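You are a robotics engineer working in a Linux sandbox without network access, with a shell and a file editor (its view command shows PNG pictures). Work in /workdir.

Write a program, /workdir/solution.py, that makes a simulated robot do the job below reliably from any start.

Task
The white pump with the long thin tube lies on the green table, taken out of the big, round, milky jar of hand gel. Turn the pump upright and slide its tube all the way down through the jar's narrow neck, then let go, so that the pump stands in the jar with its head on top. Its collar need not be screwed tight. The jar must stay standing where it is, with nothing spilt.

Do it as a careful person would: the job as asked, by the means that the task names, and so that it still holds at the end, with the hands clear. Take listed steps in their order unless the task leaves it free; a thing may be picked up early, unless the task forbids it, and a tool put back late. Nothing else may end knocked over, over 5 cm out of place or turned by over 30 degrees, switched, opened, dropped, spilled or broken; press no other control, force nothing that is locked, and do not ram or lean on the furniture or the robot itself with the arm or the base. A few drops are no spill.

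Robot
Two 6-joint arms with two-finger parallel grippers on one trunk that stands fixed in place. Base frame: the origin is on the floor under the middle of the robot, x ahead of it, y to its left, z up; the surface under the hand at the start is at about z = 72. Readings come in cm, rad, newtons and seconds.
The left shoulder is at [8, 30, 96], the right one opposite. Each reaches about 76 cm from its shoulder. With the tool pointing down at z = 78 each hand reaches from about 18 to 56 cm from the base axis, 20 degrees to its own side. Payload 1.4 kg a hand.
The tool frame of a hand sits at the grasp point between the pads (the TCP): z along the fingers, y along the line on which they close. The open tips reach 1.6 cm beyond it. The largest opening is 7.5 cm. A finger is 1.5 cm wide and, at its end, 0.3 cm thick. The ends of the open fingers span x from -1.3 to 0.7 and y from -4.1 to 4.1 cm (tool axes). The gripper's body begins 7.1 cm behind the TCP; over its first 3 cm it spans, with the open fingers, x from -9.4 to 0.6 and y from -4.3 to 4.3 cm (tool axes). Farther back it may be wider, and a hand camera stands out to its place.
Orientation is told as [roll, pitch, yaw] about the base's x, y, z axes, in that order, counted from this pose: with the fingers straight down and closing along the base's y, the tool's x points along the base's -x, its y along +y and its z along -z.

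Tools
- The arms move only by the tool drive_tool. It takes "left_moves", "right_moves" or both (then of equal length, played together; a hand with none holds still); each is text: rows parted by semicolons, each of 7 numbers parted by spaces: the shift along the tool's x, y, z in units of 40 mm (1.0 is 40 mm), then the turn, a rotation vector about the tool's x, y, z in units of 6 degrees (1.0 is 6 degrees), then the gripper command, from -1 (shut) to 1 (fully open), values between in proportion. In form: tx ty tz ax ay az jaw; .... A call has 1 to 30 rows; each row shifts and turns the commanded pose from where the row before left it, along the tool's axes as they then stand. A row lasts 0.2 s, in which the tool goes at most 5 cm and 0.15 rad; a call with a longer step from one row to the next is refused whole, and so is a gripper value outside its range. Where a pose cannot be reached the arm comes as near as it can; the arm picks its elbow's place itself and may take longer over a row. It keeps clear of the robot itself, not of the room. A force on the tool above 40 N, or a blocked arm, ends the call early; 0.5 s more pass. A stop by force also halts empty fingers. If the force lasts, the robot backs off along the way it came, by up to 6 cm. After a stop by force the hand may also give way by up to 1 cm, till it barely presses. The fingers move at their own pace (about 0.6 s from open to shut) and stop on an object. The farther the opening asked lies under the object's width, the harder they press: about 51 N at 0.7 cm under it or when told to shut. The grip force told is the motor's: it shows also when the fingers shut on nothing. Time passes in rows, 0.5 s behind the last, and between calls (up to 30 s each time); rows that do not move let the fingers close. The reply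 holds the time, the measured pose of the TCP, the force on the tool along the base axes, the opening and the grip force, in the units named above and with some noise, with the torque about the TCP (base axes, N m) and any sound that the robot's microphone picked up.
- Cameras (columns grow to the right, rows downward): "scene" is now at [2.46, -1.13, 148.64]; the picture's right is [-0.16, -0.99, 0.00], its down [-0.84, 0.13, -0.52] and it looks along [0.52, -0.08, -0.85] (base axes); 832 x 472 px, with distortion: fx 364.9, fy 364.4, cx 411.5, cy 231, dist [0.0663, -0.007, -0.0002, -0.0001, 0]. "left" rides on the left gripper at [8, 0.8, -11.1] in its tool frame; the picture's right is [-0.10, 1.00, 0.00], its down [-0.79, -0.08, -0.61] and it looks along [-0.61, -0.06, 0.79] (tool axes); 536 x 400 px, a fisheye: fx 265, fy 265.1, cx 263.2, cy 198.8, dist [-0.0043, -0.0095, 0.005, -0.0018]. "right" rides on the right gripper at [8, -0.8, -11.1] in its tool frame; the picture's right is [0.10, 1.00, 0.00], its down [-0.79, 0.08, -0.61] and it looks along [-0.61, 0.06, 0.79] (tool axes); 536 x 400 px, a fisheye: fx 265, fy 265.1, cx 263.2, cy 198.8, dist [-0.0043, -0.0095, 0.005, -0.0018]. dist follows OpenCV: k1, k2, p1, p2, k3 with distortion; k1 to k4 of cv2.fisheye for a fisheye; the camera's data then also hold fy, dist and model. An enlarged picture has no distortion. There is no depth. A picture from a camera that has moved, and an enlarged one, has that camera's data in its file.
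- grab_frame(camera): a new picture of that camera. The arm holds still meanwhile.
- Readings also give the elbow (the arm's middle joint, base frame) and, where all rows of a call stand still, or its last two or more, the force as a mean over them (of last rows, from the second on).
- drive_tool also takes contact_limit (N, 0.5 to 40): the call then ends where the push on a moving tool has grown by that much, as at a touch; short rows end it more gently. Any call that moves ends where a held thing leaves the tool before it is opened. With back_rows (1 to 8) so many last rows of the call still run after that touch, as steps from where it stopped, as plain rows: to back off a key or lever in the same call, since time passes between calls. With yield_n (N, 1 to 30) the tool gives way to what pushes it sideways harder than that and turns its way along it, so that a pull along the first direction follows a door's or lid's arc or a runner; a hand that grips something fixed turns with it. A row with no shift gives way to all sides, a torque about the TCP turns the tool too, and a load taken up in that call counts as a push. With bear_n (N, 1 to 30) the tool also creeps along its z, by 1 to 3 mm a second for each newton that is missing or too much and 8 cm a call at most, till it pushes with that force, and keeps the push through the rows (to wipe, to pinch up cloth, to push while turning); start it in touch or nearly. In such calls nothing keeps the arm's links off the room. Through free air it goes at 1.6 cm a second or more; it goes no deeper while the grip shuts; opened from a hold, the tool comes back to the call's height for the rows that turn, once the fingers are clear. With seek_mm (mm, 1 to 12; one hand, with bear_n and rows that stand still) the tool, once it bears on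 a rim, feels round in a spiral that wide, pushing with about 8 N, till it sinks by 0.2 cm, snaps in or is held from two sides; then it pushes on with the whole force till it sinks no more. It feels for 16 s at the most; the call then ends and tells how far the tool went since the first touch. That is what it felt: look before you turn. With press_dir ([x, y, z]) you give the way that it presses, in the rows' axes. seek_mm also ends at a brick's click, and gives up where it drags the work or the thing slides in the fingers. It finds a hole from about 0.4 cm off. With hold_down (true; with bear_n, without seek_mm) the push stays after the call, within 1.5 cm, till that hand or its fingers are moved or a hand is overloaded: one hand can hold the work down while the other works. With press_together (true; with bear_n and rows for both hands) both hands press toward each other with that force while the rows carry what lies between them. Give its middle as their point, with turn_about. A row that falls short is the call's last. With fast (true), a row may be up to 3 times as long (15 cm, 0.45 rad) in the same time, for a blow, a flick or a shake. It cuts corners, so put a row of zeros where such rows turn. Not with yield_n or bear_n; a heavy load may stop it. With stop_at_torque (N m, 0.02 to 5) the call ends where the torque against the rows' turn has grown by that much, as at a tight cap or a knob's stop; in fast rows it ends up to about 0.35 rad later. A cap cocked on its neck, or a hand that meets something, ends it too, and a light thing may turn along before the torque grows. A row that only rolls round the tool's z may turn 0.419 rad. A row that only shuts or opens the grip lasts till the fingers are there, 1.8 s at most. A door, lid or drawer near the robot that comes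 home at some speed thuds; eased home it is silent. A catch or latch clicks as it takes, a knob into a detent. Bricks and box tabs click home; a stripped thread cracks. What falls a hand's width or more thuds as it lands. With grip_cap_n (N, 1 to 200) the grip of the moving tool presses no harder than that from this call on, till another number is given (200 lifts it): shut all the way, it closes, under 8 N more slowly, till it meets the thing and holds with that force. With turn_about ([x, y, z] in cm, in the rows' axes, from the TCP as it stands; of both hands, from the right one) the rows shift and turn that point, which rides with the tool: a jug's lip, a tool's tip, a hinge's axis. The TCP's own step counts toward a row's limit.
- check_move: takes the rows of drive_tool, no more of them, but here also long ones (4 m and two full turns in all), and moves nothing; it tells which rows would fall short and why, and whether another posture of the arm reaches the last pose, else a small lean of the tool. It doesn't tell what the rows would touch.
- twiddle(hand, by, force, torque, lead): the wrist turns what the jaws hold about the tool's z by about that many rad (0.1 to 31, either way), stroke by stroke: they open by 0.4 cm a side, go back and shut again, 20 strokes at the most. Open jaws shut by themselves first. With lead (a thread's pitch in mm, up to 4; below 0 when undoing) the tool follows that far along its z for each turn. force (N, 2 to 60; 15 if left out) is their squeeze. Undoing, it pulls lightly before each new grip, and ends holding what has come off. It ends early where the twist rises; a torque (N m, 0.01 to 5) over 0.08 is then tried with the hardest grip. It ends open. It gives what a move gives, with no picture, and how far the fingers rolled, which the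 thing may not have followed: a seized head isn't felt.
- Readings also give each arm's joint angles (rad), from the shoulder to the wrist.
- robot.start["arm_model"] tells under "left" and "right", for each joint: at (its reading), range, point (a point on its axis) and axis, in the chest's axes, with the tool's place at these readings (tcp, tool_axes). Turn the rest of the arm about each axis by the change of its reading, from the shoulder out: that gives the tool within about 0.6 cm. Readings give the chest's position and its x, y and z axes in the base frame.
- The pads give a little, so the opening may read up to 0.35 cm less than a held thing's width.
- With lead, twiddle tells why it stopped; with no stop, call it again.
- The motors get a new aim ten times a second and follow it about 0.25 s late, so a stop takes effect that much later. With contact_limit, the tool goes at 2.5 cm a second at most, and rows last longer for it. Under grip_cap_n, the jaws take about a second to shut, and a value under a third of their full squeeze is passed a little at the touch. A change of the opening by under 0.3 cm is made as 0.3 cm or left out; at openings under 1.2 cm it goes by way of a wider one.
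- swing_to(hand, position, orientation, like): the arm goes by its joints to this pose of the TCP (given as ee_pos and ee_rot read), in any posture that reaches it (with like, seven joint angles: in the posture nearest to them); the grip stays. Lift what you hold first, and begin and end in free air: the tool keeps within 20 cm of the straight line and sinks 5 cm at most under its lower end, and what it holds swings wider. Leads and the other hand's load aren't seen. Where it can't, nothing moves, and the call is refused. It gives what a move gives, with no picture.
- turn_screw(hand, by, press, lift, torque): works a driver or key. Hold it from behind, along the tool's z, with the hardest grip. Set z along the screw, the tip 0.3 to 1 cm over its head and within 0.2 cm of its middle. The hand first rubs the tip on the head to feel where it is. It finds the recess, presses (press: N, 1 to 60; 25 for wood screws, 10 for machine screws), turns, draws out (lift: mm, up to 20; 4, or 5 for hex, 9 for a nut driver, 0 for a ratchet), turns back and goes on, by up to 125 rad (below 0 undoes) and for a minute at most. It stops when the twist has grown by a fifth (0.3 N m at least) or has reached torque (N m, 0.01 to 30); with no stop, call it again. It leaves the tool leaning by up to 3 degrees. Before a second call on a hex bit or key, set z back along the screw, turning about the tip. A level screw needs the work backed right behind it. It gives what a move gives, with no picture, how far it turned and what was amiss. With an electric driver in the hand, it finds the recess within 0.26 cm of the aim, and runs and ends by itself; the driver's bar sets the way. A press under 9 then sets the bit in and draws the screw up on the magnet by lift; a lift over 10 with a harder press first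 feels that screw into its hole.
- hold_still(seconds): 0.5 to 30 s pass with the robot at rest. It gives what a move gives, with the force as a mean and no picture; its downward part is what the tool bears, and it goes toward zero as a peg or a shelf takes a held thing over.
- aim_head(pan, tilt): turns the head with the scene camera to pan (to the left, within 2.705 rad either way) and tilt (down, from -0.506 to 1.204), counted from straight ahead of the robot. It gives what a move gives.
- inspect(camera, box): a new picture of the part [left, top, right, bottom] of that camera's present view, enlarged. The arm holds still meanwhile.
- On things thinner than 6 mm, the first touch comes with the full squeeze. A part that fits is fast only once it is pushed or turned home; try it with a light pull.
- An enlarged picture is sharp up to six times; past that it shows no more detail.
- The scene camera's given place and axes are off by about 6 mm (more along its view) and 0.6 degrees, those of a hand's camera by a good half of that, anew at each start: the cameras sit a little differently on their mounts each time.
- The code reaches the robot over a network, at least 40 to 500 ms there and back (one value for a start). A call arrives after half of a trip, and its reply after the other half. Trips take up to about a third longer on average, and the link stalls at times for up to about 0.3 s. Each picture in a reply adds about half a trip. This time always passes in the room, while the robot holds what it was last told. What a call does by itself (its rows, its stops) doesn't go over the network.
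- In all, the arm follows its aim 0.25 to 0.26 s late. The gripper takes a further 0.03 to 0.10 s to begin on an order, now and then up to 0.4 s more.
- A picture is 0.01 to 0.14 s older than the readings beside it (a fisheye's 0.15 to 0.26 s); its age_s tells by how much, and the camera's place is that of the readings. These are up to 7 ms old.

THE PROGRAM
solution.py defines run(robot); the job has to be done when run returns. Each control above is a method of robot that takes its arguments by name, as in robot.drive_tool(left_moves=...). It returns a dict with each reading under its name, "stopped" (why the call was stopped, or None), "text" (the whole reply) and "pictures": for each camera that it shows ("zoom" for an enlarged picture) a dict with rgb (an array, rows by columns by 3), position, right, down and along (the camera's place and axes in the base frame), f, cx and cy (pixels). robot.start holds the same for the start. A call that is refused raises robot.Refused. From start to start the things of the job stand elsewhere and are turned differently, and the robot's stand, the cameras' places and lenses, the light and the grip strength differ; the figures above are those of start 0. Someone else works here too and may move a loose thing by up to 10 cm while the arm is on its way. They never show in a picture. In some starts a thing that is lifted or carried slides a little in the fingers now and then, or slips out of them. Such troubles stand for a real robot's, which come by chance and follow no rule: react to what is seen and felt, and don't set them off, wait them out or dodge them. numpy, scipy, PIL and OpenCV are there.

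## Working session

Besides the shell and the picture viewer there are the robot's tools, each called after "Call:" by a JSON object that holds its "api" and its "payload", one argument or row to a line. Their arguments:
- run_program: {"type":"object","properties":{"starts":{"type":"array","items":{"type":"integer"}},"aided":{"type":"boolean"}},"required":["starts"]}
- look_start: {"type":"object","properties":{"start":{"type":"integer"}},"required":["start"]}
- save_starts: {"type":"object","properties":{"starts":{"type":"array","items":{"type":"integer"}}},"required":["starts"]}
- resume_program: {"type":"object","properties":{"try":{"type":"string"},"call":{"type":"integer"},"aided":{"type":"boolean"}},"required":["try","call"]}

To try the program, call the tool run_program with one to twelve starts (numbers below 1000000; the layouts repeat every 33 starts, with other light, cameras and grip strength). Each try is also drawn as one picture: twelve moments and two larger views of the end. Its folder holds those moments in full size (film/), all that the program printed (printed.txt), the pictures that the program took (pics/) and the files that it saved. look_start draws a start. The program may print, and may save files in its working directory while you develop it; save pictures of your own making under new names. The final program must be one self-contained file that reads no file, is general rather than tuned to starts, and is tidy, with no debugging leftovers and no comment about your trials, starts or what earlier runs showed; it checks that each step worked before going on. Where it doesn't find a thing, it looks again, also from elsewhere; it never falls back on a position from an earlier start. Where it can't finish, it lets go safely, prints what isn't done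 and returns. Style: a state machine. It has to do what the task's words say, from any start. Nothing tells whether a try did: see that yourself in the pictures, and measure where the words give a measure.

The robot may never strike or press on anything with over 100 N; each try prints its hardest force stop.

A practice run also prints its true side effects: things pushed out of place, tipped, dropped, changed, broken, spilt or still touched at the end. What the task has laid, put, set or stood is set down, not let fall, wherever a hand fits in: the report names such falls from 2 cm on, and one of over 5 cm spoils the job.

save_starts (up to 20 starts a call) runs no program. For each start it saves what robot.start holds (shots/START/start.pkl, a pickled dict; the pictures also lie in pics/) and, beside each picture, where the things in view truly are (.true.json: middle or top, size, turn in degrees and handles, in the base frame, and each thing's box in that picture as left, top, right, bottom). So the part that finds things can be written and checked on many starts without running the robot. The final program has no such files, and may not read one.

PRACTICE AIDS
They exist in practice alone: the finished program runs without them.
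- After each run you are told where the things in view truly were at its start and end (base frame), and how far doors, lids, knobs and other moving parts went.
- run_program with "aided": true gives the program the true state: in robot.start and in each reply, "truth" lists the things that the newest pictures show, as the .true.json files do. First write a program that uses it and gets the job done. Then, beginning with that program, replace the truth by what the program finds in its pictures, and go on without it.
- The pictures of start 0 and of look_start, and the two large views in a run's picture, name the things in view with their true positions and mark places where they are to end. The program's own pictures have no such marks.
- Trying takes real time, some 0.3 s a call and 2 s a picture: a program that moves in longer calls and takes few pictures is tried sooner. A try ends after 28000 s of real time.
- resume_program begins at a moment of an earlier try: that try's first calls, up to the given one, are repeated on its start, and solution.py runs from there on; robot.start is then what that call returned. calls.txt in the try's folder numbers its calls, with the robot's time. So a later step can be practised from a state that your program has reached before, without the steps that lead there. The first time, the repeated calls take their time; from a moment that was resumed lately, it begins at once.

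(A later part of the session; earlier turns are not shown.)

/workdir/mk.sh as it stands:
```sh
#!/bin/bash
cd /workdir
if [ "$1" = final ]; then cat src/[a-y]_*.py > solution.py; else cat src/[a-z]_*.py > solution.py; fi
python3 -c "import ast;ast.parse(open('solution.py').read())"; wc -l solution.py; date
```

```bash
cd /workdir && ./mk.sh && wc -l src/*.py && cat src/g_job.py
```

```text
1651 solution.py
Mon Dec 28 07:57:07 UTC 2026
  100 src/a_geom.py
  131 src/b_arm.py
  239 src/c_view.py
  167 src/d_survey.py
  255 src/e_plan.py
  127 src/f_rig.py
  569 src/g_job.py
   63 src/z_debug.py
 1651 total


# ---------------------------------------------------------------- the job

HEAD_AIMS = [(0.0, 0.85), (0.4, 0.95), (-0.4, 0.95), (0.0, 0.65)]
GOOD_MATCH, SURE_MATCH = 0.42, 0.55
PUMP_ENDS = [[0, 0, TUBE_TIP], [0, 0, 5]]
LOOSE, ON_TABLE = (2, 2, 2, 0.15, 0.15, 0.15), (0.4, 0.4, 0.001, 0.0001, 0.0001, 0.0001)


def polished(view, pump, match, spread):
    """Searches more finely around a weak fit of the pump; gives its pose, or None if it stays poor."""
    for _ in range(2):
        if match < SURE_MATCH:
            pump, match = locate([view], PUMP, pump, pump[:3, 3], spread, 1.5, 3, 1.5)
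    return pump if match > GOOD_MATCH else None


class JarLost(Exception):
    """The jar is no longer where it was seen."""


class Stuck(Exception):
    """The job cannot be finished."""


class Job:
    """The state machine: each state is a method that returns the name of the next."""

    MOST_VISITS = {"regrip": 3, "lay_down": 3, "hand_back": 5, "withdraw": 6, "recover": 6, "seat": 12}

    def __init__(self, robot):
        self.rig = Rig(robot)
        self.left, self.right = self.rig.left, self.rig.right
        self.troubles = (Dropped, Blocked, JarLost, robot.Refused)
        self.visits = collections.Counter()
        self.room = self.jar = None
        self.drift = np.zeros(3)  # how far the work at its neck has shifted the jar
        self.pump = None  # its pose while no hand holds it
        self.in_neck = False  # whether its tube is in or just over the neck
        self.seen = None  # its pose from the right hand's reading, such that it is true to the jar
        self.fixes = {}  # for each camera the motion that makes it true to the jar
        self.hold = self.azimuth = self.take_pose = None
        self.tried_offers, self.tried_watches = [], []

    def run(self):
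        state = "survey"
        try:
            while state != "done":
                state = self.step(state)
            print("Done: the pump stands in the jar.")
        except Stuck as reason:
            print("Not done: the pump is not known to stand in the jar, as %s." % reason)
            self.let_go()

    def step(self, state):
        self.visits[state] += 1
        if self.visits[state] > self.MOST_VISITS.get(state, 9):
            raise Stuck("the step '%s' was needed too often" % state)
        try:
            return getattr(self, state)()
        except self.troubles as reason:
            print("Trouble in the step '%s': %s" % (state, reason))
            return "recover"

    # ---- moving

    def travel(self, arm, goal):
        """Goes to the goal by the first route that keeps clear of the room, the pump and the other arm."""
        others = self.rig.other(arm).balls()
        if self.pump is not None:
            others = np.vstack([others, placed(self.pump, PUMP_BALLS)])

        def clearance(T):
            balls = arm.balls(T)
            return min(self.room.clearance(balls, self.jar), ball_distance(balls, others))

        start, routes = arm.pose, [[]]
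        for height in (92, 100, 108, 116):
            up, over = raised(arm.side, start, height), raised(arm.side, goal, height)
            routes += [[over], [up], [up, over]]
        routes.append([up, parked(arm.side), over])
        enough, scored = min(6.0, clearance(start) - 0.3, clearance(goal) - 0.3), []
        for route in routes:
            stops = [start] + route + [goal]
            path = [T for A, B in zip(stops, stops[1:]) for T in joint_path(arm.side, A, B)]
            gaps = np.array([clearance(T) for T in path])
            scored.append((gaps.min() - 0.1 * np.maximum(6.0 - gaps, 0).sum(), path))
            if gaps.min() >= enough and (gaps < 3).sum() <= 4:
                scored = scored[-1:]
                break
        arm.follow(best_of(scored))
        arm.move(goal)

    def park(self, arm):
        """Takes the hand up and out of the head camera's way."""
        if arm.held is None:
            arm.jaw = 1.0
        if norm(arm.pose[:3, 3] - parked(arm.side)[:3, 3]) < 2:
            return
        if self.room is not None:
            self.travel(arm, parked(arm.side))
            return
        lift = next((h for h in range(12, 0, -1) if slack(arm.side, shifted(arm.pose, h * UP)) > 0.03), 0)
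        arm.move(shifted(arm.pose, lift * UP), step=2.5)
        up = raised(arm.side, arm.pose, 110)
        arm.follow(joint_path(arm.side, arm.pose, up) + joint_path(arm.side, up, parked(arm.side)))

    def post_watch(self):
        """Sets the left hand's camera beside the jar, at a place not yet tried."""
        held = self.hold if self.right.held is None else self.seen
        poses = [self.right.pose] + [over_jar(held, self.jar, self.azimuth, height) for height in (SEATED, HOVER)]
        others = np.vstack([self.right.balls(T) for T in poses])
        watch = plan_watch(self.left.mount, self.room, self.jar, self.rig.head.eye, others, self.tried_watches)
        if watch is None:
            raise Stuck("the left hand finds no place to watch the jar from")
        self.tried_watches.append(watch)
        self.fixes.pop("left", None)
        self.left.jaw = 1.0
        self.travel(self.left, watch)
        self.view_by_jar("left", NECK_TOP, self.right.pose)

    def grip_tube(self, arm, pump, grasp_on):
        """The hand closes in on the tube by its own camera and grips it, else backs off; tells whether it has it."""
        arm.jaw = 2 * PICK_GAP / OPEN_GAP - 1
        arm.move(backed(grasp_on(pump), 3.5), tries=2)
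        pump = self.see_from_hand(arm, pump, 1.5, 0, (0.5, 0.5, 0.5, 0.01, 0.01, 0.03))
        if pump is not None:
            arm.move(grasp_on(pump), 0.8, 0.2, tries=3)
            arm.shut()
            if 0.1 < arm.gap < 1.0:
                arm.hold(inv(arm.pose) @ pump)
                return True
            arm.open(PICK_GAP)
        arm.back_off()
        return False

    def grip_collar(self, pump, take, most_turn):
        """The right hand closes in on the collar by its own camera and grips it; tells whether it has it."""
        right = self.right
        for distance in (4.5, 0.0):
            right.move(backed(side_grasp(take, self.hold, pump, most_turn), distance), 1.2, 0.2, tries=3)
            pump = self.see_from_hand(right, pump, 1.5, 3)
            if pump is None:
                return False
        goal = side_grasp(take, self.hold, pump, most_turn)
        if norm(goal[:3, 3] - right.pose[:3, 3]) > 0.25:
            right.move(goal, within=0.15, tries=3)
        if norm(goal[:3, 3] - right.pose[:3, 3]) > 0.7:
            return False
        held = inv(right.pose) @ pump
        right.shut()
        if abs(right.gap - COLLAR_GAP) > 0.6:
            right.open()
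            return False
        right.hold(held)
        return True

    def steer(self, height):
        """Moves the held pump to stand upright on the jar's axis with its collar's top at that height."""
        pump = self.right.pose @ self.seen
        goal = turned(self.right.pose, turn_onto(pump[:3, 2], UP), pump[:3, 3])
        self.right.move(shifted(goal, self.jar[:3, 3] + height * UP - pump[:3, 3]), 1.0, 0.2, tries=2)

    def feel_along(self, steps):
        """Small steps to over each (goal, sink), with the collar's rim that much lower than it has come so far."""
        lowest = np.inf
        for goal, sink in steps:
            rim_now, rim_goal = (apply(T @ self.seen, COLLAR_RIM * UP)[2] for T in (self.right.pose, goal))
            lowest = min(lowest, rim_now)
            height = max(lowest, rim_now - 0.4) - sink
            self.right.follow(straight(self.right.pose, shifted(goal, (height - rim_goal) * UP), 2.0, 0.14))

    def lift_off(self):
        """Tries a light pull and tells whether the collar left the neck: one that is home would take the jar along."""
        right = self.right
        start, lead = right.pose, right.lead
        if (start @ self.seen)[2, 3] > TABLE_Z + SEATED + 2.5:
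            return True
        for pull in (2.2, 1.0):
            right.move(shifted(right.pose, pull * UP))
            if right.pose[2, 3] > start[2, 3] + 1.1:
                return True
        right.move(shifted(right.pose, lead - right.lead))
        return False

    # ---- seeing

    def see_jar(self, view):
        """Finds the jar in the head camera's view and measures it in a close-up; tells whether it is there."""
        jar, match = find_jar(view)
        if match < 0.3:
            return False
        close = self.rig.close_up("scene", jar_marks(jar), 4)
        jar, match = locate([close], GEL, jar, jar[:3, 3], (3, 3, 0.5, 0.008, 0.008, 0.001), 2.0, 0)
        if match < GOOD_MATCH:
            return False
        self.jar = pose(np.eye(3), [*apply(jar, NECK_TOP * UP)[:2], TABLE_Z])
        self.fixes = {"scene": self.jar @ inv(jar)}
        return True

    def see_lying_pump(self, name, view):
        """The pose of the pump on the table in that camera's view, or None."""
        spread = (3, 3, 0.4, 0.05, 0.05, 0.2) if name == "scene" else (3, 3, 2, 0.12, 0.12, 0.2)
        found = []
        for collar, azimuth in pump_candidates(view):
            guesses = [lying_pose(collar, azimuth, head_down) for head_down in (True, False)]
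            close = self.rig.close_up(name, apply(guesses[0], PUMP_ENDS), 6)
            close.hulls.append(gel_hull(self.jar))
            for guess in guesses:
                pump, match = locate([close], PUMP, guess, guess[:3, 3], spread, 4.0, 6)
                found.append((min(match, agreement([close], PUMP[1:], pump) + 0.1), pump))
            if max(match for match, _ in found) > SURE_MATCH:
                break
        return best_of((match, pump) for match, pump in found if match > GOOD_MATCH)

    def hand_view(self, arm):
        view = self.rig.picture(arm.name)
        view.hulls.append(gel_hull(self.jar))
        return view

    def see_from_hand(self, arm, expected, distance, lean, spread=LOOSE):
        """The pump's pose by the hand's own camera, true to that hand; None if it isn't there."""
        view = self.hand_view(arm)
        return polished(view, *locate([view], PUMP, expected, expected[:3, 3], spread, distance, lean), spread)

    def see_swung(self, arm, holder, distance):
        """The held pump by that arm's camera, however it has swung between the holder's pads; None if it isn't seen."""
        view, grip, found = self.hand_view(arm), holder.pose, []
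        for swing in rad((0, 20, -20, 40, -40, 60, -60, 80, -80)):
            expected = turned(grip @ holder.held, turn(swing * grip[:3, 1]), grip[:3, 3])
            found.append(locate([view], PUMP, expected, expected[:3, 3], LOOSE, distance, 12))
            if found[-1][1] > SURE_MATCH:
                break
        return polished(view, *max(found, key=lambda fit: fit[1]), LOOSE)

    def see_offered(self, giver):
        """The pump in the giver's hand by the other hand's camera; None if it isn't seen or has to be offered anew."""
        pump = self.see_swung(self.rig.other(giver), giver, 6.5)
        if pump is None:
            return None
        was, now = giver.held[:3, 2], giver.pose[:3, :3].T @ pump[:3, 2]
        swing = wrap(np.arctan2(now[0], now[2]) - np.arctan2(was[0], was[2]))
        if abs(swing) < rad(18):
            return pump
        giver.held = pose(turn([0, swing, 0]), 0) @ giver.held
        return None

    def see_in_hand(self):
        """Looks how the pump now sits in the right hand."""
        pump = self.see_swung(self.right, self.right, 2.0 if abs(self.right.gap - COLLAR_GAP) < 0.6 else 4.5)
        if pump is not None:
            held = inv(self.right.pose) @ pump
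            self.seen = self.seen @ inv(self.right.held) @ held
            self.right.held = held

    def view_by_jar(self, name, height, hand):
        """A close-up of the jar, with the camera's pose set right by the jar; hand is the right hand's pose."""
        known, fix = name in self.fixes, self.fixes.get(name, np.eye(4))
        view = self.rig.close_up(name, apply(inv(fix), jar_marks(self.jar, height)), 2.0 if known else 5.0).moved(fix)
        hiding = hand_hulls(hand, self.right.gap) + forearm_hulls(RIGHT, hand)
        view.hulls = hiding + hand_hulls(fix @ self.left.pose, self.left.gap)
        if known:
            jar, match = locate([view], GEL, self.jar, self.jar[:3, 3], ON_TABLE, 1.5, 0)
        else:
            jar, match = locate([view], GEL, self.jar, view.eye, (1.2, 1.2, 1.2, 0.08, 0.08, 0.08), 5.5, 6)
        if match < GOOD_MATCH:
            raise JarLost("the %s camera does not find the jar where it was" % name)
        if name == "scene":
            shift = (jar - self.jar)[:3, 3] * [1, 1, 0]
            self.jar, self.drift = shifted(self.jar, shift), self.drift + shift
        self.fixes[name] = self.jar @ inv(jar) @ fix
        view = view.moved(self.jar @ inv(jar))
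        view.hulls = hiding + hand_hulls(self.fixes[name] @ self.left.pose, self.left.gap) + [gel_hull(self.jar)]
        return view

    def see_over_jar(self, widely=False):
        """The held pump's pose, true to the jar, from the head camera and the left hand's camera; or None.

        A narrow search stays close to the last sight, as the hand may hide the pump from one of them.
        """
        for wide in (widely, True):
            spread, distance, lean = ((1, 1, 1, 0.08, 0.08, 0.08), 3.5, 9) if wide else ((0.2,) * 3 + (0.03,) * 3, 1.5, 3)
            expected = self.right.pose @ self.seen
            hand = expected @ inv(self.right.held)
            views = [self.view_by_jar(name, expected[2, 3] - TABLE_Z + 5, hand) for name in ("scene", "left")]
            pump, match = locate(views, PUMP, expected, expected[:3, 3], spread, distance, lean, 1.5)
            if match > GOOD_MATCH:
                self.seen = inv(self.right.pose) @ pump
                return pump
            self.see_in_hand()
        return None

    def off_axis(self, pump):
        """How far the pump's axis passes from the middle of the neck."""
        crossing = pump[:3, 3] + pump[:3, 2] * (TABLE_Z + NECK_TOP - pump[2, 3]) / pump[2, 2]
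        return norm(crossing[:2] - self.jar[:2, 3])

    def known_balls(self):
        """Covers what the head camera sees that is no clutter: the jar, the pump and the arms."""
        known = [placed(self.jar, np.array([[0, 0, h, 7.5] for h in (1, 5, 10, 15)]))]
        if self.pump is not None:
            known.append(placed(self.pump, PUMP_BALLS + [0, 0, 0, 1.2]))
        for arm in (self.left, self.right):
            shoulder, elbow = skeleton(arm.side, joints_for(arm.side, parked(arm.side)))[1][:2]
            known += [arm.balls() + [0, 0, 0, 2], np.c_[np.linspace(shoulder - 8 * UP, elbow, 8), np.full(8, 7.5)]]
        return np.vstack(known)

    # ---- states

    def survey(self):
        """Finds the jar, the clutter and the pump, and chooses how to hold it for the jar's sake."""
        self.park(self.left)
        self.park(self.right)
        lying, overview = self.rig.holder is None and not self.in_neck, None
        for pan, tilt in HEAD_AIMS:
            overview = self.rig.aim_head(pan, tilt)
            if self.see_jar(overview):
                if lying:
                    self.pump = self.see_lying_pump("scene", overview)
                if not lying or self.pump is not None:
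                    break
        else:
            overview = self.rig.aim_head(*HEAD_AIMS[0])
            if not self.see_jar(overview):
                raise Stuck("the jar was not found")
        self.room = Room(overview, self.known_balls())
        plan = plan_insertion([collar_hold(dip) for dip in rad(range(-15, 31, 5))], self.room, self.jar, overview.eye)
        if plan is None:
            raise Stuck("the jar is out of reach")
        self.hold, self.azimuth = plan
        if lying:
            return "search" if self.pump is None else "pick"
        return {self.left: "offer", self.right: "hover", None: "check"}[self.rig.holder]

    def search(self):
        """Looks for the pump with the hands' cameras, which see behind things."""
        for arm in (self.left, self.right):
            self.travel(arm, lookout(arm.side))
            self.pump = self.see_lying_pump(arm.name, self.rig.picture(arm.name))
            self.park(arm)
            if self.pump is not None:
                return "pick"
        raise Stuck("the pump was not found")

    def pick(self):
        """Takes the lying pump by its tube, checking its place twice on the way."""
        for arm, flipped in itertools.product((self.left, self.right), (False, True)):
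            grasp = plan_pick(arm.side, self.pump, self.room, self.jar, flipped, wary=arm is self.right)
            if grasp is not None:
                break
        else:
            raise Stuck("no hand can get at the pump")
        self.travel(arm, look_pose(tube_grasp(self.pump, *grasp), flipped))
        pump = self.see_from_hand(arm, self.pump, 4.5, 9)
        if pump is None or not self.grip_tube(arm, pump, lambda lying: tube_grasp(lying, *grasp)):
            return "survey"
        self.pump = None
        arm.move(shifted(backed(arm.pose, 3), 4 * UP))
        return "offer" if arm is self.left else "hand_back"

    def hand_back(self):
        """The left hand takes the pump by its tube from the right, whose grip is unfit for the jar."""
        left, right = self.left, self.right
        for hold in tube_holds(gripped_at(right.held)):
            plan = plan_handover(RIGHT, right.held, hold, self.room, self.jar, self.tried_offers)
            if plan is not None:
                break
        else:
            return "lay_down"
        give, take = plan
        self.tried_offers.append(give)
        self.park(left)
        self.travel(right, give)
        self.travel(left, backed(take, LOOK_FROM))
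        pump = self.see_offered(right)
        if pump is None or not self.grip_tube(left, pump, lambda offered: side_grasp(take, hold, offered, np.pi)):
            return "hand_back"
        right.open(min(right.gap + 4, OPEN_GAP))
        right.back_off()
        return "offer"

    def lay_down(self):
        """Lays the held pump on a free spot of the table, to take it anew."""
        arm = self.rig.holder
        self.park(self.rig.other(arm))
        plan = plan_lay(arm.side, arm.held, self.room, self.jar)
        if plan is None:
            raise Stuck("there is no spot to lay it down")
        self.travel(arm, plan[0])
        arm.touch(plan[1])
        self.pump = arm.pose @ arm.held
        arm.open(min(arm.gap + 4, OPEN_GAP))
        arm.back_off()
        return "survey"

    def offer(self):
        """The left hand holds the pump up, head on top, where the right hand can take it."""
        plan = plan_handover(LEFT, self.left.held, self.hold, self.room, self.jar, self.tried_offers)
        if plan is None:
            return "lay_down"
        give, self.take_pose = plan
        self.tried_offers.append(give)
        self.park(self.right)
        self.travel(self.left, give)
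        self.travel(self.right, backed(self.take_pose, LOOK_FROM))
        return "take"

    def take(self):
        """The right hand grips the collar; then the left hand lets go."""
        left, right = self.left, self.right
        pump = self.see_offered(left)
        if pump is None:
            return "offer"
        if not self.grip_collar(pump, self.take_pose, rad(20)):
            right.move(backed(self.take_pose, LOOK_FROM))
            return "offer" if self.visits["take"] % 2 == 0 else "take"
        left.open(PICK_GAP)
        left.back_off()
        self.seen = right.held
        self.see_in_hand()
        return "hover"

    def hover(self):
        """Brings the left hand's camera beside the jar, and the pump upright over the neck."""
        by_collar = gripped_at(self.right.held) > COLLAR_RIM - 0.5
        plan = plan_insertion([self.seen], self.room, self.jar, self.rig.head.eye) if by_collar else None
        if plan is None:
            return "hand_back"
        self.azimuth = plan[1]
        self.post_watch()
        self.travel(self.right, over_jar(self.seen, self.jar, self.azimuth, HOVER))
        return "aim"

    def aim(self):
        """Sets the tube's tip just over the middle of the neck."""
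        self.in_neck = True
        pump = self.see_over_jar(widely=True)
        for _ in range(5):
            if pump is None:
                break
            above = pump[2, 3] + TUBE_TIP - TABLE_Z - NECK_TOP
            if self.off_axis(pump) < 0.45 and angle_between(pump[:3, 2], UP) < rad(3) and above < 2.5:
                return "lower"
            self.steer(NECK_TOP - TUBE_TIP + 1.5)
            pump = self.see_over_jar()
        return "withdraw"

    def lower(self):
        """Slides the tube down the neck in stages, until the collar is near it."""
        for height in (NECK_TOP - TUBE_TIP - 3, SEATED + 9, SEATED + 3.5):
            self.steer(height)
            pump = self.see_over_jar()
            if pump is None or self.off_axis(pump) > 1.7:
                return "withdraw"
        return "seat"

    def withdraw(self):
        """Draws the pump straight up, clear of the neck, for a new try."""
        if not self.lift_off():
            return "release"
        pump = self.right.pose @ self.seen
        goal = turned(self.right.pose, turn_onto(pump[:3, 2], UP), pump[:3, 3])
        self.right.move(shifted(goal, (TABLE_Z + HOVER - pump[2, 3]) * UP), tries=2)
        self.in_neck = False
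        return "survey"

    def seat(self):
        """Dips the tilted collar's low edge beside the neck, draws it against the neck and rights it there.

        The collar fits too closely to be set straight down; this way the neck itself centres it.
        """
        right, misses = self.right, self.visits["seat"] - 1
        way = plan_hook(self.seen, self.room, self.jar, self.azimuth, self.drift)

        def goal(offset, tilt, height=0.0):
            return at_neck(self.seen, self.jar, self.azimuth, way, offset, height, tilt)

        right.move(goal(0.6, HOOK_TILT, 1.6), tries=2)
        if self.see_over_jar() is None:
            return "withdraw"
        for height in (1.2, 0.8, 0.4):
            right.move(goal(0.6, HOOK_TILT, height))
        free_lead = right.lead
        with contextlib.suppress(Blocked):
            for height in (0.0, -0.35 - 0.25 * (misses % 3)):
                right.move(goal(0.6, HOOK_TILT, height))
            self.feel_along([(goal(offset, HOOK_TILT), 0.05) for offset in (0.2, -0.1, -0.35, -0.4)]
                            + [(goal(-0.35, share * HOOK_TILT), 0.15) for share in (0.7, 0.4, 0.15, 0)]
                            + [(goal(0, 0), 0.4)] * 3)
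        right.move(shifted(right.pose, (free_lead - right.lead)[2] * UP))
        self.see_over_jar()
        proud = (right.pose @ self.seen)[2, 3] - TABLE_Z - SEATED
        if proud < 0.5 + 0.05 * misses or not self.lift_off():
            return "release"
        return "withdraw" if misses % 3 == 2 or self.see_over_jar() is None else "seat"

    def release(self):
        """Lets go and takes the right hand away."""
        self.pump = shifted(self.jar, SEATED * UP)
        self.right.open()
        if norm(self.right.pose[:3, 3] - self.pump[:3, 3]) < 12:
            self.right.back_off()
        self.park(self.right)
        return "check"

    def check(self):
        """Makes sure that the pump stands upright in the jar, all the way down."""
        expected = shifted(self.jar, SEATED * UP)
        for again in (False, True):
            if again or "left" not in self.fixes:
                self.post_watch()
            views = [self.view_by_jar(name, SEATED + 7, self.right.pose) for name in ("scene", "left")]
            pump, match = locate(views, PUMP, expected, expected[:3, 3], (1, 1, 1, 0.2, 0.2, 0.2), 2.0, 27)
            if min(match, agreement(views, PUMP[2:], pump)) > GOOD_MATCH:
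                break
        else:
            self.pump, self.in_neck = None, False
            return "survey"
        self.pump = pump
        if pump[2, 3] > TABLE_Z + SEATED + 0.55 or angle_between(pump[:3, 2], UP) > rad(8):
            return "regrip"
        self.park(self.left)
        return "done"

    def regrip(self):
        """Takes the pump that sits on top of the neck by its collar again and lifts it a little."""
        right = self.right
        take = plan_regrip(self.pump, self.hold, self.room, self.jar, self.azimuth)
        self.travel(right, backed(take, BACK_OFF))
        pump = self.see_from_hand(right, self.pump, 4.5, 12)
        if pump is None or not self.grip_collar(pump, take, 0):
            return "release"
        self.seen, self.pump = inv(right.pose) @ self.pump, None
        if not self.lift_off():
            return "release"
        self.see_in_hand()
        return "withdraw" if self.see_over_jar(widely=True) is None else "seat"

    def recover(self):
        """After a stop, a slip or a lost jar: gets the hands clear, to start over with what they hold."""
        if self.in_neck and self.right.held is not None:
            return "withdraw"
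        for arm in (self.left, self.right):
            if arm.held is None and self.room is not None and norm(arm.pose[:3, 3] - parked(arm.side)[:3, 3]) > 8:
                arm.open()
                arm.back_off()
        return "survey"

    def let_go(self):
        """Sets the pump down, on the neck if its tube is there, and takes the hands away."""
        with contextlib.suppress(Stuck, *self.troubles):
            if self.right.held is not None and self.in_neck:
                self.right.touch(shifted(self.right.pose, (TABLE_Z + SEATED - (self.right.pose @ self.seen)[2, 3]) * UP))
                self.release()
            if self.right.held is not None:
                self.hand_back()
            if self.rig.holder is not None:
                self.lay_down()
        for arm in (self.left, self.right):
            with contextlib.suppress(*self.troubles):
                if arm.held is not None:
                    arm.touch(shifted(arm.pose, (TABLE_Z - arm.balls()[:, 2].min()) * UP))
                arm.open()
                self.park(arm)


def run(robot):
    Job(robot).run()
```

```bash
cd /workdir && cat src/e_plan.py
```

```text
# ---------------------------------------------------------------- choosing poses

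LEFT, RIGHT = 1, -1
PICK_GAP, COLLAR_GAP = 4.5, 4.7
LOOK_FROM, BACK_OFF = 10.0, 7.0
HOVER = NECK_TOP - TUBE_TIP + 3.0
HOOK_TILT = rad(13)
TUBE_PLACES = (-5.5, -8.5, -11.0, -13.5, -16.5)


def best_of(scored):
    """The option with the highest score among (score, option) pairs; None if there is none."""
    return max(scored, key=lambda pair: pair[0], default=(0, None))[1]


def ease(joint_slack, clearance):
    """Scores a pose by its room at the joints and around the arm."""
    return min(joint_slack, 0.35) / 0.35 + 2 * min(clearance, 6.0) / 6.0 + min(clearance - 2.5, 0)


def parked(side):
    return pose(facing(0, rad(35)), [40, 40 * side, 119])


def lookout(side):
    """From where the hand's camera looks down over the table."""
    return pose(facing(-side * rad(35), rad(65)), [46, 30 * side, 104])


def untried(T, tried):
    return all(norm(T[:3, 3] - other[:3, 3]) > 7 for other in tried[-3:])


def raised(side, T, height):
    """A pose at that height above T, tipped up and drawn back no more than the arm needs."""
    out = unit((T[:3, 3] - arm_base(side)) * [1, 1, 0])
    for back, tip in sorted(itertools.product(range(0, 25, 4), range(0, 61, 10)), key=lambda o: 4 * o[0] + o[1]):
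        above = pose(turn(np.cross(out, UP) * rad(tip)) @ T[:3, :3], [*(T[:2, 3] - back * out[:2]), max(height, T[2, 3])])
        if slack(side, above) > 0.12:
            return above
    return T


def tube_grasp(pump, place, lean, spin, depth, flipped):
    """The tool pose on the lying pump's tube; the hand's camera is on the tip's side unless flipped."""
    axis = pump[:3, 2]
    x = axis if flipped else -axis
    y = unit(np.cross(x, UP))
    R = turn(-x * spin) @ np.array([x, y, np.cross(x, y)]).T @ turn([0, -lean, 0])
    return backed(pose(R, apply(pump, [0, 0, place])), -depth)


def look_pose(grasp, flipped):
    """From where the hand's camera has the whole pump in sight."""
    return shifted(backed(grasp, LOOK_FROM), 7.0 * flipped * grasp[:3, 0])


def plan_pick(side, pump, room, jar, flipped, wary):
    """The best (place, lean, spin, depth, flipped) for taking the lying pump by its tube; wary of clear things or not."""
    corners = [(x, y * (PICK_GAP / 2 + 0.35), 1.6) for x in (-1.3, 0.7) for y in (-1, 1)]
    scored = []
    for place, lean, spin in itertools.product(TUBE_PLACES, rad(range(-10, 46, 5)), rad(range(-45, 46, 5))):
        grasp = tube_grasp(pump, place, lean, spin, 0, flipped)
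        depth = min(0.4, (apply(grasp, corners)[:, 2].min() - TABLE_Z - 0.4) / -grasp[2, 2])
        if depth < -0.8 or slack(side, grasp) < 0.03:
            continue
        grasp = backed(grasp, -depth)
        poses = grasp, look_pose(grasp, flipped), shifted(grasp, 4 * UP)
        joint_slack = slack(side, *poses)
        if joint_slack < 0.03 or ball_distance(placed(grasp, finger_balls(0.5)), placed(pump, PUMP_BALLS[:2])) < 0:
            continue
        low, high = arm_balls(side, grasp, PICK_GAP), arm_balls(side, poses[1])
        clearance = min(room.from_jar(np.vstack([low, high]), jar), room.from_clutter(low, wary) + 2.5,
                        room.from_clutter(high, wary) + 1, room.from_table(low[8:]) + 1.5)
        cost = 0.7 * abs(lean) + 0.7 * abs(spin) + 0.04 * abs(place + 10) + 0.8 * (0.4 - depth)
        cost += 0.4 * max(abs(place + 11) - 2.5, 0) + 15 * max(0.1 - joint_slack, 0)
        if clearance > 1:
            scored.append((ease(joint_slack, clearance) - cost, (place, lean, spin, depth, flipped)))
    return best_of(scored)


def plan_lay(side, held, room, jar):
    """Tool poses over and at a free spot to lay the held pump on, where the left hand can take it.

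    A pump that has swung far between the pads is swung back by the table as it comes down.
    """
    swing = np.arctan2(held[2, 2], abs(held[0, 2]))
    excess = swing - np.clip(swing, rad(-25), rad(35))
    held = pose(turn([0, np.sign(held[0, 2]) * excess, 0]), 0) @ held
    scored = []
    for collar, azimuth in itertools.product(plane_grid(6.0, TABLE_Z).reshape(-1, 3), rad(range(0, 360, 20))):
        pump = lying_pose(collar, azimuth, True)
        balls = placed(pump, PUMP_BALLS)
        free = min(room.from_edge(balls) - 6, room.from_clutter(balls, True), room.from_jar(balls, jar) - 3)
        handy = min(slack(LEFT, tube_grasp(pump, -11, rad(10), 0, 0, False)), 0.35)
        if free < 1 or handy < 0.05:
            continue
        rolls = [pump @ pose(turn(UP * roll), 0) @ inv(held) for roll in rad(range(0, 360, 15))]
        for T in (T for T in rolls if T[2, 2] < -0.4 and abs(T[2, 1]) < 0.4):
            over = shifted(T, (6 + 15 * np.sin(abs(excess))) * UP)
            joint_slack = slack(side, T, over)
            if joint_slack > 0.1:
                balls = arm_balls(side, T)
                clearance = min(free, room.from_clutter(balls, True), room.from_jar(balls, jar),
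                                room.from_table(balls[8:]) + 2)
                if clearance > 0:
                    scored.append((ease(joint_slack, clearance) + 3 * handy - abs(T[2, 1]), (over, T)))
    return best_of(scored)


def collar_hold(dip):
    """The pump's pose in a hand that holds its collar with the fingers dip below level."""
    return inv(backed(pose(facing(0, dip), COLLAR_GRIP * UP), 0.3))


def gripped_at(held):
    """Where along its axis the held pump is gripped."""
    return inv(held)[2, 3]


def tube_holds(taken):
    """Poses of the pump in a hand that holds its tube from the side, away from the place taken by the other hand."""
    places = sorted((p for p in TUBE_PLACES if abs(p - taken) > 4.5), key=lambda p: abs(p + 12))
    return [inv(backed(pose(facing(0, dip), place * UP), -0.3)) for dip in rad((10, -25, 35)) for place in places[:3]]


def side_grasp(take, hold, pump, most_turn):
    """The tool pose that has the pump as hold, turned from take toward the pump's axis by most_turn at the most."""
    w = turn_vector(turn_onto(take[:3, :3] @ hold[:3, 2], pump[:3, 2]))
    R = turn(unit(w) * min(norm(w), most_turn)) @ take[:3, :3]
    return pose(R, pump[:3, 3] - R @ hold[:3, 3])


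def holding(held, top, axis, azimuth):
    """The tool pose that puts the held pump's collar at top and its axis along axis, the fingers toward azimuth."""
    R = turn_onto(held[:3, 2], UP)
    R = turn_onto(UP, axis) @ turn(UP * (azimuth + np.pi / 2 - bearing(R[:, 1]))) @ R
    return pose(R, top - R @ held[:3, 3])


def leaning(tilt, way):
    return np.cos(tilt) * UP + np.sin(tilt) * heading(way)


def over_jar(held, jar, azimuth, height):
    return holding(held, jar[:3, 3] + height * UP, UP, azimuth)


def at_neck(held, jar, azimuth, way, offset, height, tilt):
    """The tool pose with the collar's rim that high over the neck, shifted and tilted toward way."""
    rim = jar[:3, 3] + offset * heading(way) + (NECK_TOP + height) * UP
    return holding(held, rim - COLLAR_RIM * leaning(tilt, way), leaning(tilt, way), azimuth)


def room_at_jar(poses, room, jar):
    """How much room the right arm has at these poses, with its fingers over the jar."""
    arms = [arm_balls(RIGHT, T) for T in poses]
    return min(room.from_clutter(np.vstack(arms), True) + 1, room.from_jar(arms[0][8:16], jar) + 3)


def plan_insertion(holds, room, jar, eye):
    """The best (hold, azimuth) for the right hand to lower the pump with, coming from aside of the eye."""
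    scored = []
    for held, aside in itertools.product(holds, rad(range(30, 126, 5))):
        azimuth = bearing(jar[:3, 3] - eye) + aside
        poses = [over_jar(held, jar, azimuth, h) for h in (SEATED - 0.5, SEATED + 9, HOVER)]
        poses.append(backed(poses[0], BACK_OFF - 2))
        joint_slack = slack(RIGHT, *poses)
        if joint_slack < 0.01:
            continue
        dip = -np.arcsin(poses[0][2, 2])
        cost = 0.8 * abs(dip - rad(18)) - 0.9 * min(aside, 1.1) - 6 * min(joint_slack, 0.2)
        scored.append((ease(joint_slack, room_at_jar(poses[::3], room, jar)) - cost, (held, azimuth)))
    return best_of(scored)


def plan_hook(held, room, jar, azimuth, drift):
    """Toward where the collar is best tilted to hook it over the neck; that draws the jar a little the other way."""
    scored = []
    for aside in rad(range(-135, 181, 45)):
        poses = [at_neck(held, jar, azimuth, azimuth + aside, 0.6, height, HOOK_TILT) for height in (2, -0.5)]
        clearance = room.from_clutter(arm_balls(RIGHT, poses[1]), True) + 1
        score = ease(2 * slack(RIGHT, *poses), clearance) - 0.2 * abs(aside) + 0.35 * heading(azimuth + aside) @ drift
        scored.append((score, azimuth + aside))
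    return best_of(scored)


def plan_regrip(pump, hold, room, jar, azimuth):
    """The tool pose on the collar of a pump that sits askew on the neck, with room for righting it."""
    scored = []
    for most_turn in rad((0, 8, 16, 24)):
        take = side_grasp(over_jar(hold, jar, azimuth, SEATED), hold, pump, most_turn)
        poses = take, backed(take, BACK_OFF), over_jar(inv(take) @ pump, jar, azimuth, SEATED)
        scored.append((ease(2 * slack(RIGHT, *poses), room_at_jar(poses, room, jar)) + most_turn, take))
    return best_of(scored)


def plan_handover(side, held, hold, room, jar, tried):
    """Poses of the hand on that side, which has the pump as held, and of the other, which is to take it as hold."""
    offers = []
    for top in itertools.product((46, 51, 56), side * np.array([-6, 0, 6, 12]), (106, 111, 116)):
        inland = min(room.from_edge(np.array([top])), 15) / 15
        for azimuth, tilt in itertools.product(side * rad(range(-85, -10, 15)), rad((-12, 0, 12, 24, 40, 56))):
            give = holding(held, np.array(top, float), leaning(tilt, azimuth), azimuth)
            joint_slack = slack(side, give, backed(give, BACK_OFF))
            if joint_slack > 0.12:
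                balls = np.vstack([arm_balls(side, give, 0.5), placed(give @ held, PUMP_BALLS)])
                score = ease(joint_slack, room.clearance(balls, jar) - 4) + inland - 0.8 * abs(tilt) - 0.02 * top[2]
                offers.append((score + 0.5 * untried(give, tried), give, azimuth))
    scored = []
    for score, give, toward in sorted(offers, key=lambda offer: -offer[0])[:160]:
        pump, giver = give @ held, arm_balls(side, give)
        for azimuth in side * rad(range(20, 101, 10)):
            take = holding(hold, pump[:3, 3], pump[:3, 2], azimuth)
            joint_slack = slack(-side, take, backed(take, LOOK_FROM)) - 0.15
            if joint_slack > 0.05:
                balls = arm_balls(-side, take)
                clearance = min(room.clearance(np.vstack([balls, arm_balls(-side, backed(take, LOOK_FROM))]), jar) - 3,
                                ball_distance(balls, giver) + 2)
                if clearance > 1:
                    cost = 0.4 * abs(abs(azimuth - toward) - rad(120))
                    scored.append((score + ease(joint_slack, clearance) - cost, (give, take)))
    return best_of(scored)


def jar_marks(jar, height=NECK_TOP):
    """Points that frame the jar and what stands over it up to that height."""
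    ring = [JAR_RADIUS * heading(a) + h * UP for a in np.arange(8) * np.pi / 4 for h in (0, 15)]
    return apply(jar, ring + [height * UP])


def plan_watch(mount, room, jar, eye, others, tried):
    """The left hand's pose for watching the neck from the side; mount is its camera in the tool's frame."""
    neck, marks = jar[:3, 3] + NECK_TOP * UP, jar_marks(jar, SEATED + 6)
    own_hand = hand_hulls(np.eye(4), OPEN_GAP)
    sight = np.c_[np.linspace(eye, neck, 25), np.full(25, 8.0)]
    scored = []
    for azimuth, distance, height, below in itertools.product(rad(range(-110, -29, 10)), range(26, 60, 6),
                                                              range(104, 129, 6), rad((14, 20, 26))):
        spot = np.r_[(neck - distance * heading(azimuth))[:2], height]
        slope = np.arctan2(height - neck[2], distance)
        R = facing(azimuth, slope + below)
        T = pose(R, spot - R @ mount.eye)
        joint_slack = slack(LEFT, T)
        if joint_slack < 0.1:
            continue
        local, balls = apply(inv(T), marks), arm_balls(LEFT, T)
        shown = mount.inside(mount.project(local), 15) & ~np.any([behind_hull(local, mount.eye, h) for h in own_hand], 0)
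        clearance = min(room.clearance(balls, jar), ball_distance(balls, others) - 6, ball_distance(balls, sight) + 3)
        across = abs(np.sin(azimuth - bearing(neck - eye)))
        scored.append((ease(joint_slack + 0.15, clearance) + 4 * shown.mean() + 3 * across
                       + 2.5 * min(slope, 0.65) - 0.025 * distance + untried(T, tried), T))
    return best_of(scored)
```

```bash
cd /workdir && cat src/f_rig.py src/z_debug.py
```

```text
# ---------------------------------------------------------------- the robot

class Dropped(Exception):
    """The pump has left the hand that held it."""


class Blocked(Exception):
    """A move was cut short."""


class Arm:
    """One arm. held is the pump's pose in its hand, lead how far the command has run ahead of the tool."""

    def __init__(self, rig, name, side):
        self.rig, self.name, self.side = rig, name, side
        self.jaw = 1.0
        self.held, self.held_gap = None, 0.0
        self.lead = np.zeros(3)
        self.mount = Camera(rig.reading["pictures"][name]).moved(inv(self.pose))

    @property
    def pose(self):
        turns, place = (self.rig.reading[self.name + key] for key in ("_ee_rot", "_ee_pos"))
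        return pose(Rotation.from_euler("xyz", turns).as_matrix() @ HOME, place)

    @property
    def gap(self):
        return max(self.rig.reading[self.name + "_finger_gap"], 0.0)

    def balls(self, T=None):
        T = self.pose if T is None else T
        balls = arm_balls(self.side, T, self.gap)
        return balls if self.held is None else np.vstack([balls, placed(T @ self.held, PUMP_BALLS)])

    def hulls(self):
        return hand_hulls(self.pose, self.gap)

    def drive(self, steps, **options):
        rows = [(*step[:3, 3] / 4, *turn_vector(step[:3, :3]) / rad(6), self.jaw) for step in steps]
        options[self.name + "_moves"] = ";".join(" ".join("%.4f" % v for v in row) for row in rows)
        self.rig.reading = self.rig.robot.drive_tool(**options)

    def follow(self, poses, **options):
        """Drives through the poses, counted from where the tool is read to be."""
        steps = [inv(A) @ B for A, B in zip([self.pose] + poses, poses)]
        for first in range(0, len(steps), 30):
            self.drive(steps[first:first + 30], **options)
            self.rig.check_grips()
            if self.rig.reading["stopped"]:
                self.lead = np.zeros(3)
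                raise Blocked(self.rig.reading["stopped"])
        self.lead = self.lead + poses[-1][:3, 3] - self.pose[:3, 3]

    def move(self, goal, step=1.5, within=0.3, tries=1):
        """Goes straight to the goal; further tries make up for what friction leaves undone."""
        for _ in range(tries):
            self.follow(straight(self.pose, goal, step, 0.06))
            if norm(self.pose[:3, 3] - goal[:3, 3]) < within:
                break

    def touch(self, goal):
        """Goes slowly toward the goal until something is in the way."""
        with contextlib.suppress(Blocked):
            self.follow(straight(self.pose, goal, 0.5, 0.06), contact_limit=10)

    def back_off(self):
        self.move(backed(self.pose, BACK_OFF))

    def open(self, gap=OPEN_GAP):
        self.held, self.jaw = None, 2 * gap / OPEN_GAP - 1
        for _ in range(3):
            self.drive([np.eye(4)] * 3)
            if self.gap > gap - 0.6:
                break

    def shut(self):
        self.jaw = -1.0
        self.drive([np.eye(4)] * 4)

    def hold(self, held):
        self.held, self.held_gap = held, self.gap


class Rig:
    """The robot's arms and cameras."""

    def __init__(self, robot):
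        self.robot, self.reading = robot, robot.start
        self.left, self.right = Arm(self, "left", LEFT), Arm(self, "right", RIGHT)
        self.arms = {"left": self.left, "right": self.right}
        self.head = Camera(robot.start["pictures"]["scene"])

    @property
    def holder(self):
        return next((arm for arm in self.arms.values() if arm.held is not None), None)

    def other(self, arm):
        return self.right if arm is self.left else self.left

    def check_grips(self):
        arm = self.holder
        if arm is not None and arm.gap < min(arm.held_gap, 0.5) / 2:
            arm.held = None
            raise Dropped("the pump slipped out of the %s hand" % arm.name)

    def aim_head(self, pan, tilt):
        self.reading = self.robot.aim_head(pan=pan, tilt=tilt)
        self.head = self.picture("scene")
        return self.head

    def picture(self, name):
        hulls = self.left.hulls() + self.right.hulls()
        return View(self.robot.grab_frame(camera=name)["pictures"][name], hulls)

    def close_up(self, name, points, margin):
        """An enlarged picture of the points, with margin cm around them."""
        camera = self.arms[name].mount.moved(self.arms[name].pose) if name in self.arms else self.head
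        uv, size = camera.project(points), np.array([camera.width, camera.height])
        half = np.ptp(uv, axis=0) / 2 + margin * camera.pixels_per_cm(np.mean(points, 0))
        shape = np.array([1.0, 1.0]) if name in self.arms else size / size[1]
        half = shape * np.clip((half / shape).max(), size[1] / 12, size[1] / 2 - 1)
        middle = np.clip((uv.min(0) + uv.max(0)) / 2, half, size - half)
        box = [int(v) for v in (*(middle - half), *(middle + half))]
        hulls = self.left.hulls() + self.right.hulls()
        return View(self.robot.inspect(camera=name, box=box)["pictures"]["zoom"], hulls)

# ---- development only
import pickle, time, traceback
np.set_printoptions(precision=2, suppress=True, linewidth=200)
LOG=[]; TRUTH={}; CUR={}
def say(*a): print(*a,file=CUR['f'],flush=True)
def _tp():
    if 'pump collar' not in TRUTH: return None
    c=np.array(TRUTH['pump collar']['centre'])
    if 'hand gel spout' in TRUTH: a=unit(np.array(TRUTH['hand gel spout']['pivot'])-c)
    elif 'hand gel pump' in TRUTH: a=unit(np.array(TRUTH['hand gel pump']['centre'])-c)
    else: return None
    return axis_pose(c+9.7*a,a)
def _tj():
    if 'hand gel pump jar' in TRUTH: return np.array(TRUTH['hand gel pump jar']['centre'])*[1,1,0]+72*UP
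class Spy:
    def __init__(s,r): s.r=r; s.start=r.start; s.Refused=r.Refused; s.n=0
    def __getattr__(s,name):
        def call(**k):
            r=getattr(s.r,name)(**k); s.n+=1
            if r.get('truth') and r['pictures']:
                d={t['name']:t for t in r['truth']}
                if 'pump collar' in d:
                    for n in ('hand gel spout','hand gel pump'): TRUTH.pop(n,None)
                TRUTH.update(d)
            if name=='drive_tool':
                h='left' if 'left_moves' in k else 'right'
                extra=[l[:200] for l in r['text'].split('\n') if not l.startswith(('time_s','left_','right_','chest','head pan')) and 'joints allow' not in l and 'stops so far' not in l and l.strip()]
                if extra or r['stopped']: say('   !',s.n,h,r['time_s'],r['stopped'],extra,r[h+'_ee_pos'],'gap',r[h+'_finger_gap'])
                elif CUR['state']=='seat': say('     .',s.n,r[h+'_ee_pos'],r[h+'_contact_force'],r[h+'_finger_gap'])
            return r
        return call
_locate=locate
def locate(views,drums,expected,pivot,spread,distance,lean,lean_step=3.0):
    t=time.time(); T,m=_locate(views,drums,expected,pivot,spread,distance,lean,lean_step)
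    who=[f.name for f in traceback.extract_stack()[:-1] if not f.name.startswith('<')][-1]; job=CUR['job']
    if who=='find_jar': return T,m
    vs=[dict(rgb=v.rgb.astype(np.uint8),position=v.eye.copy(),right=v.T[:3,0],down=v.T[:3,1],along=v.T[:3,2],f=v.f[0],fy=v.f[1],cx=v.centre[0],cy=v.centre[1],model=v.model,dist=v.dist,hulls=list(v.hulls)) for v in views]
    for d,v in zip(vs,views):
        for old in LOG[-6:]:
            for o in old['views']:
                if o['rgb'].shape==d['rgb'].shape and np.array_equal(o['rgb'],d['rgb']): d['rgb']=o['rgb']
    LOG.append(dict(who=who,state=CUR['state'],views=vs,drums=drums,args=(expected,pivot,spread,distance,lean,lean_step),T=T,m=m,tp=_tp(),tj=_tj(),jar=job.jar,reading={k:v for k,v in job.rig.reading.items() if k not in('pictures','truth','text')}))
    s='  %d c%d %s %s m=%.2f d=%s %.1fdeg'%(len(LOG)-1,job.rig.robot.n,who,'P' if drums is not GEL else 'J',m,T[:3,3]-expected[:3,3],np.degrees(angle_between(T[:3,2],expected[:3,2])))
    if drums is not GEL and len(views)>1:
        s+=' per %s head %.2f rel %s %s'%(np.array([agreement([v],drums,T) for v in views]),agreement(views,PUMP[2:],T),T[:3,3]-job.jar[:3,3],T[:2,2])
        if _tp() is not None and _tj() is not None: s+=' ERR %s %s'%(T[:3,3]-job.jar[:3,3]-_tp()[:3,3]+_tj(),(T-_tp())[:2,2])
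    elif drums is not GEL and _tp() is not None: s+=' err %s %.1f'%((T-_tp())[:3,3],np.degrees(angle_between(T[:3,2],_tp()[:3,2])))
    say(s+' %.1fs'%(time.time()-t)); return T,m
_step=Job.step
def step(self,state):
    CUR['state']=state; CUR['seq'].append(state); say('STATE',state,'t',self.rig.reading['time_s'],'call',self.rig.robot.n,'gaps',self.left.gap,self.right.gap)
    n=_step(self,state)
    if state=='survey' and self.hold is not None: say('  jar',self.jar[:2,3],'true',_tj(),'pump',None if self.pump is None else (self.pump[:3,3],self.pump[:3,2]),'dip %.0f az %.0f'%(np.degrees(-np.arcsin(self.hold[2,2])),np.degrees(self.azimuth)))
    if state=='take' and self.right.held is not None: say('  held',self.right.held[:3,3],self.right.held[:3,2],'planned',self.hold[:3,3],self.hold[:3,2])
    return n
Job.step=step
def run(robot):
    CUR['f']=open('dbg.txt','w'); CUR['seq']=[]; LOG.clear(); TRUTH.clear()
    CUR['job']=job=Job(Spy(robot))
    try: job.run()
    finally:
        pickle.dump(LOG,open('log.pkl','wb')); print(' '.join(CUR['seq']))
```

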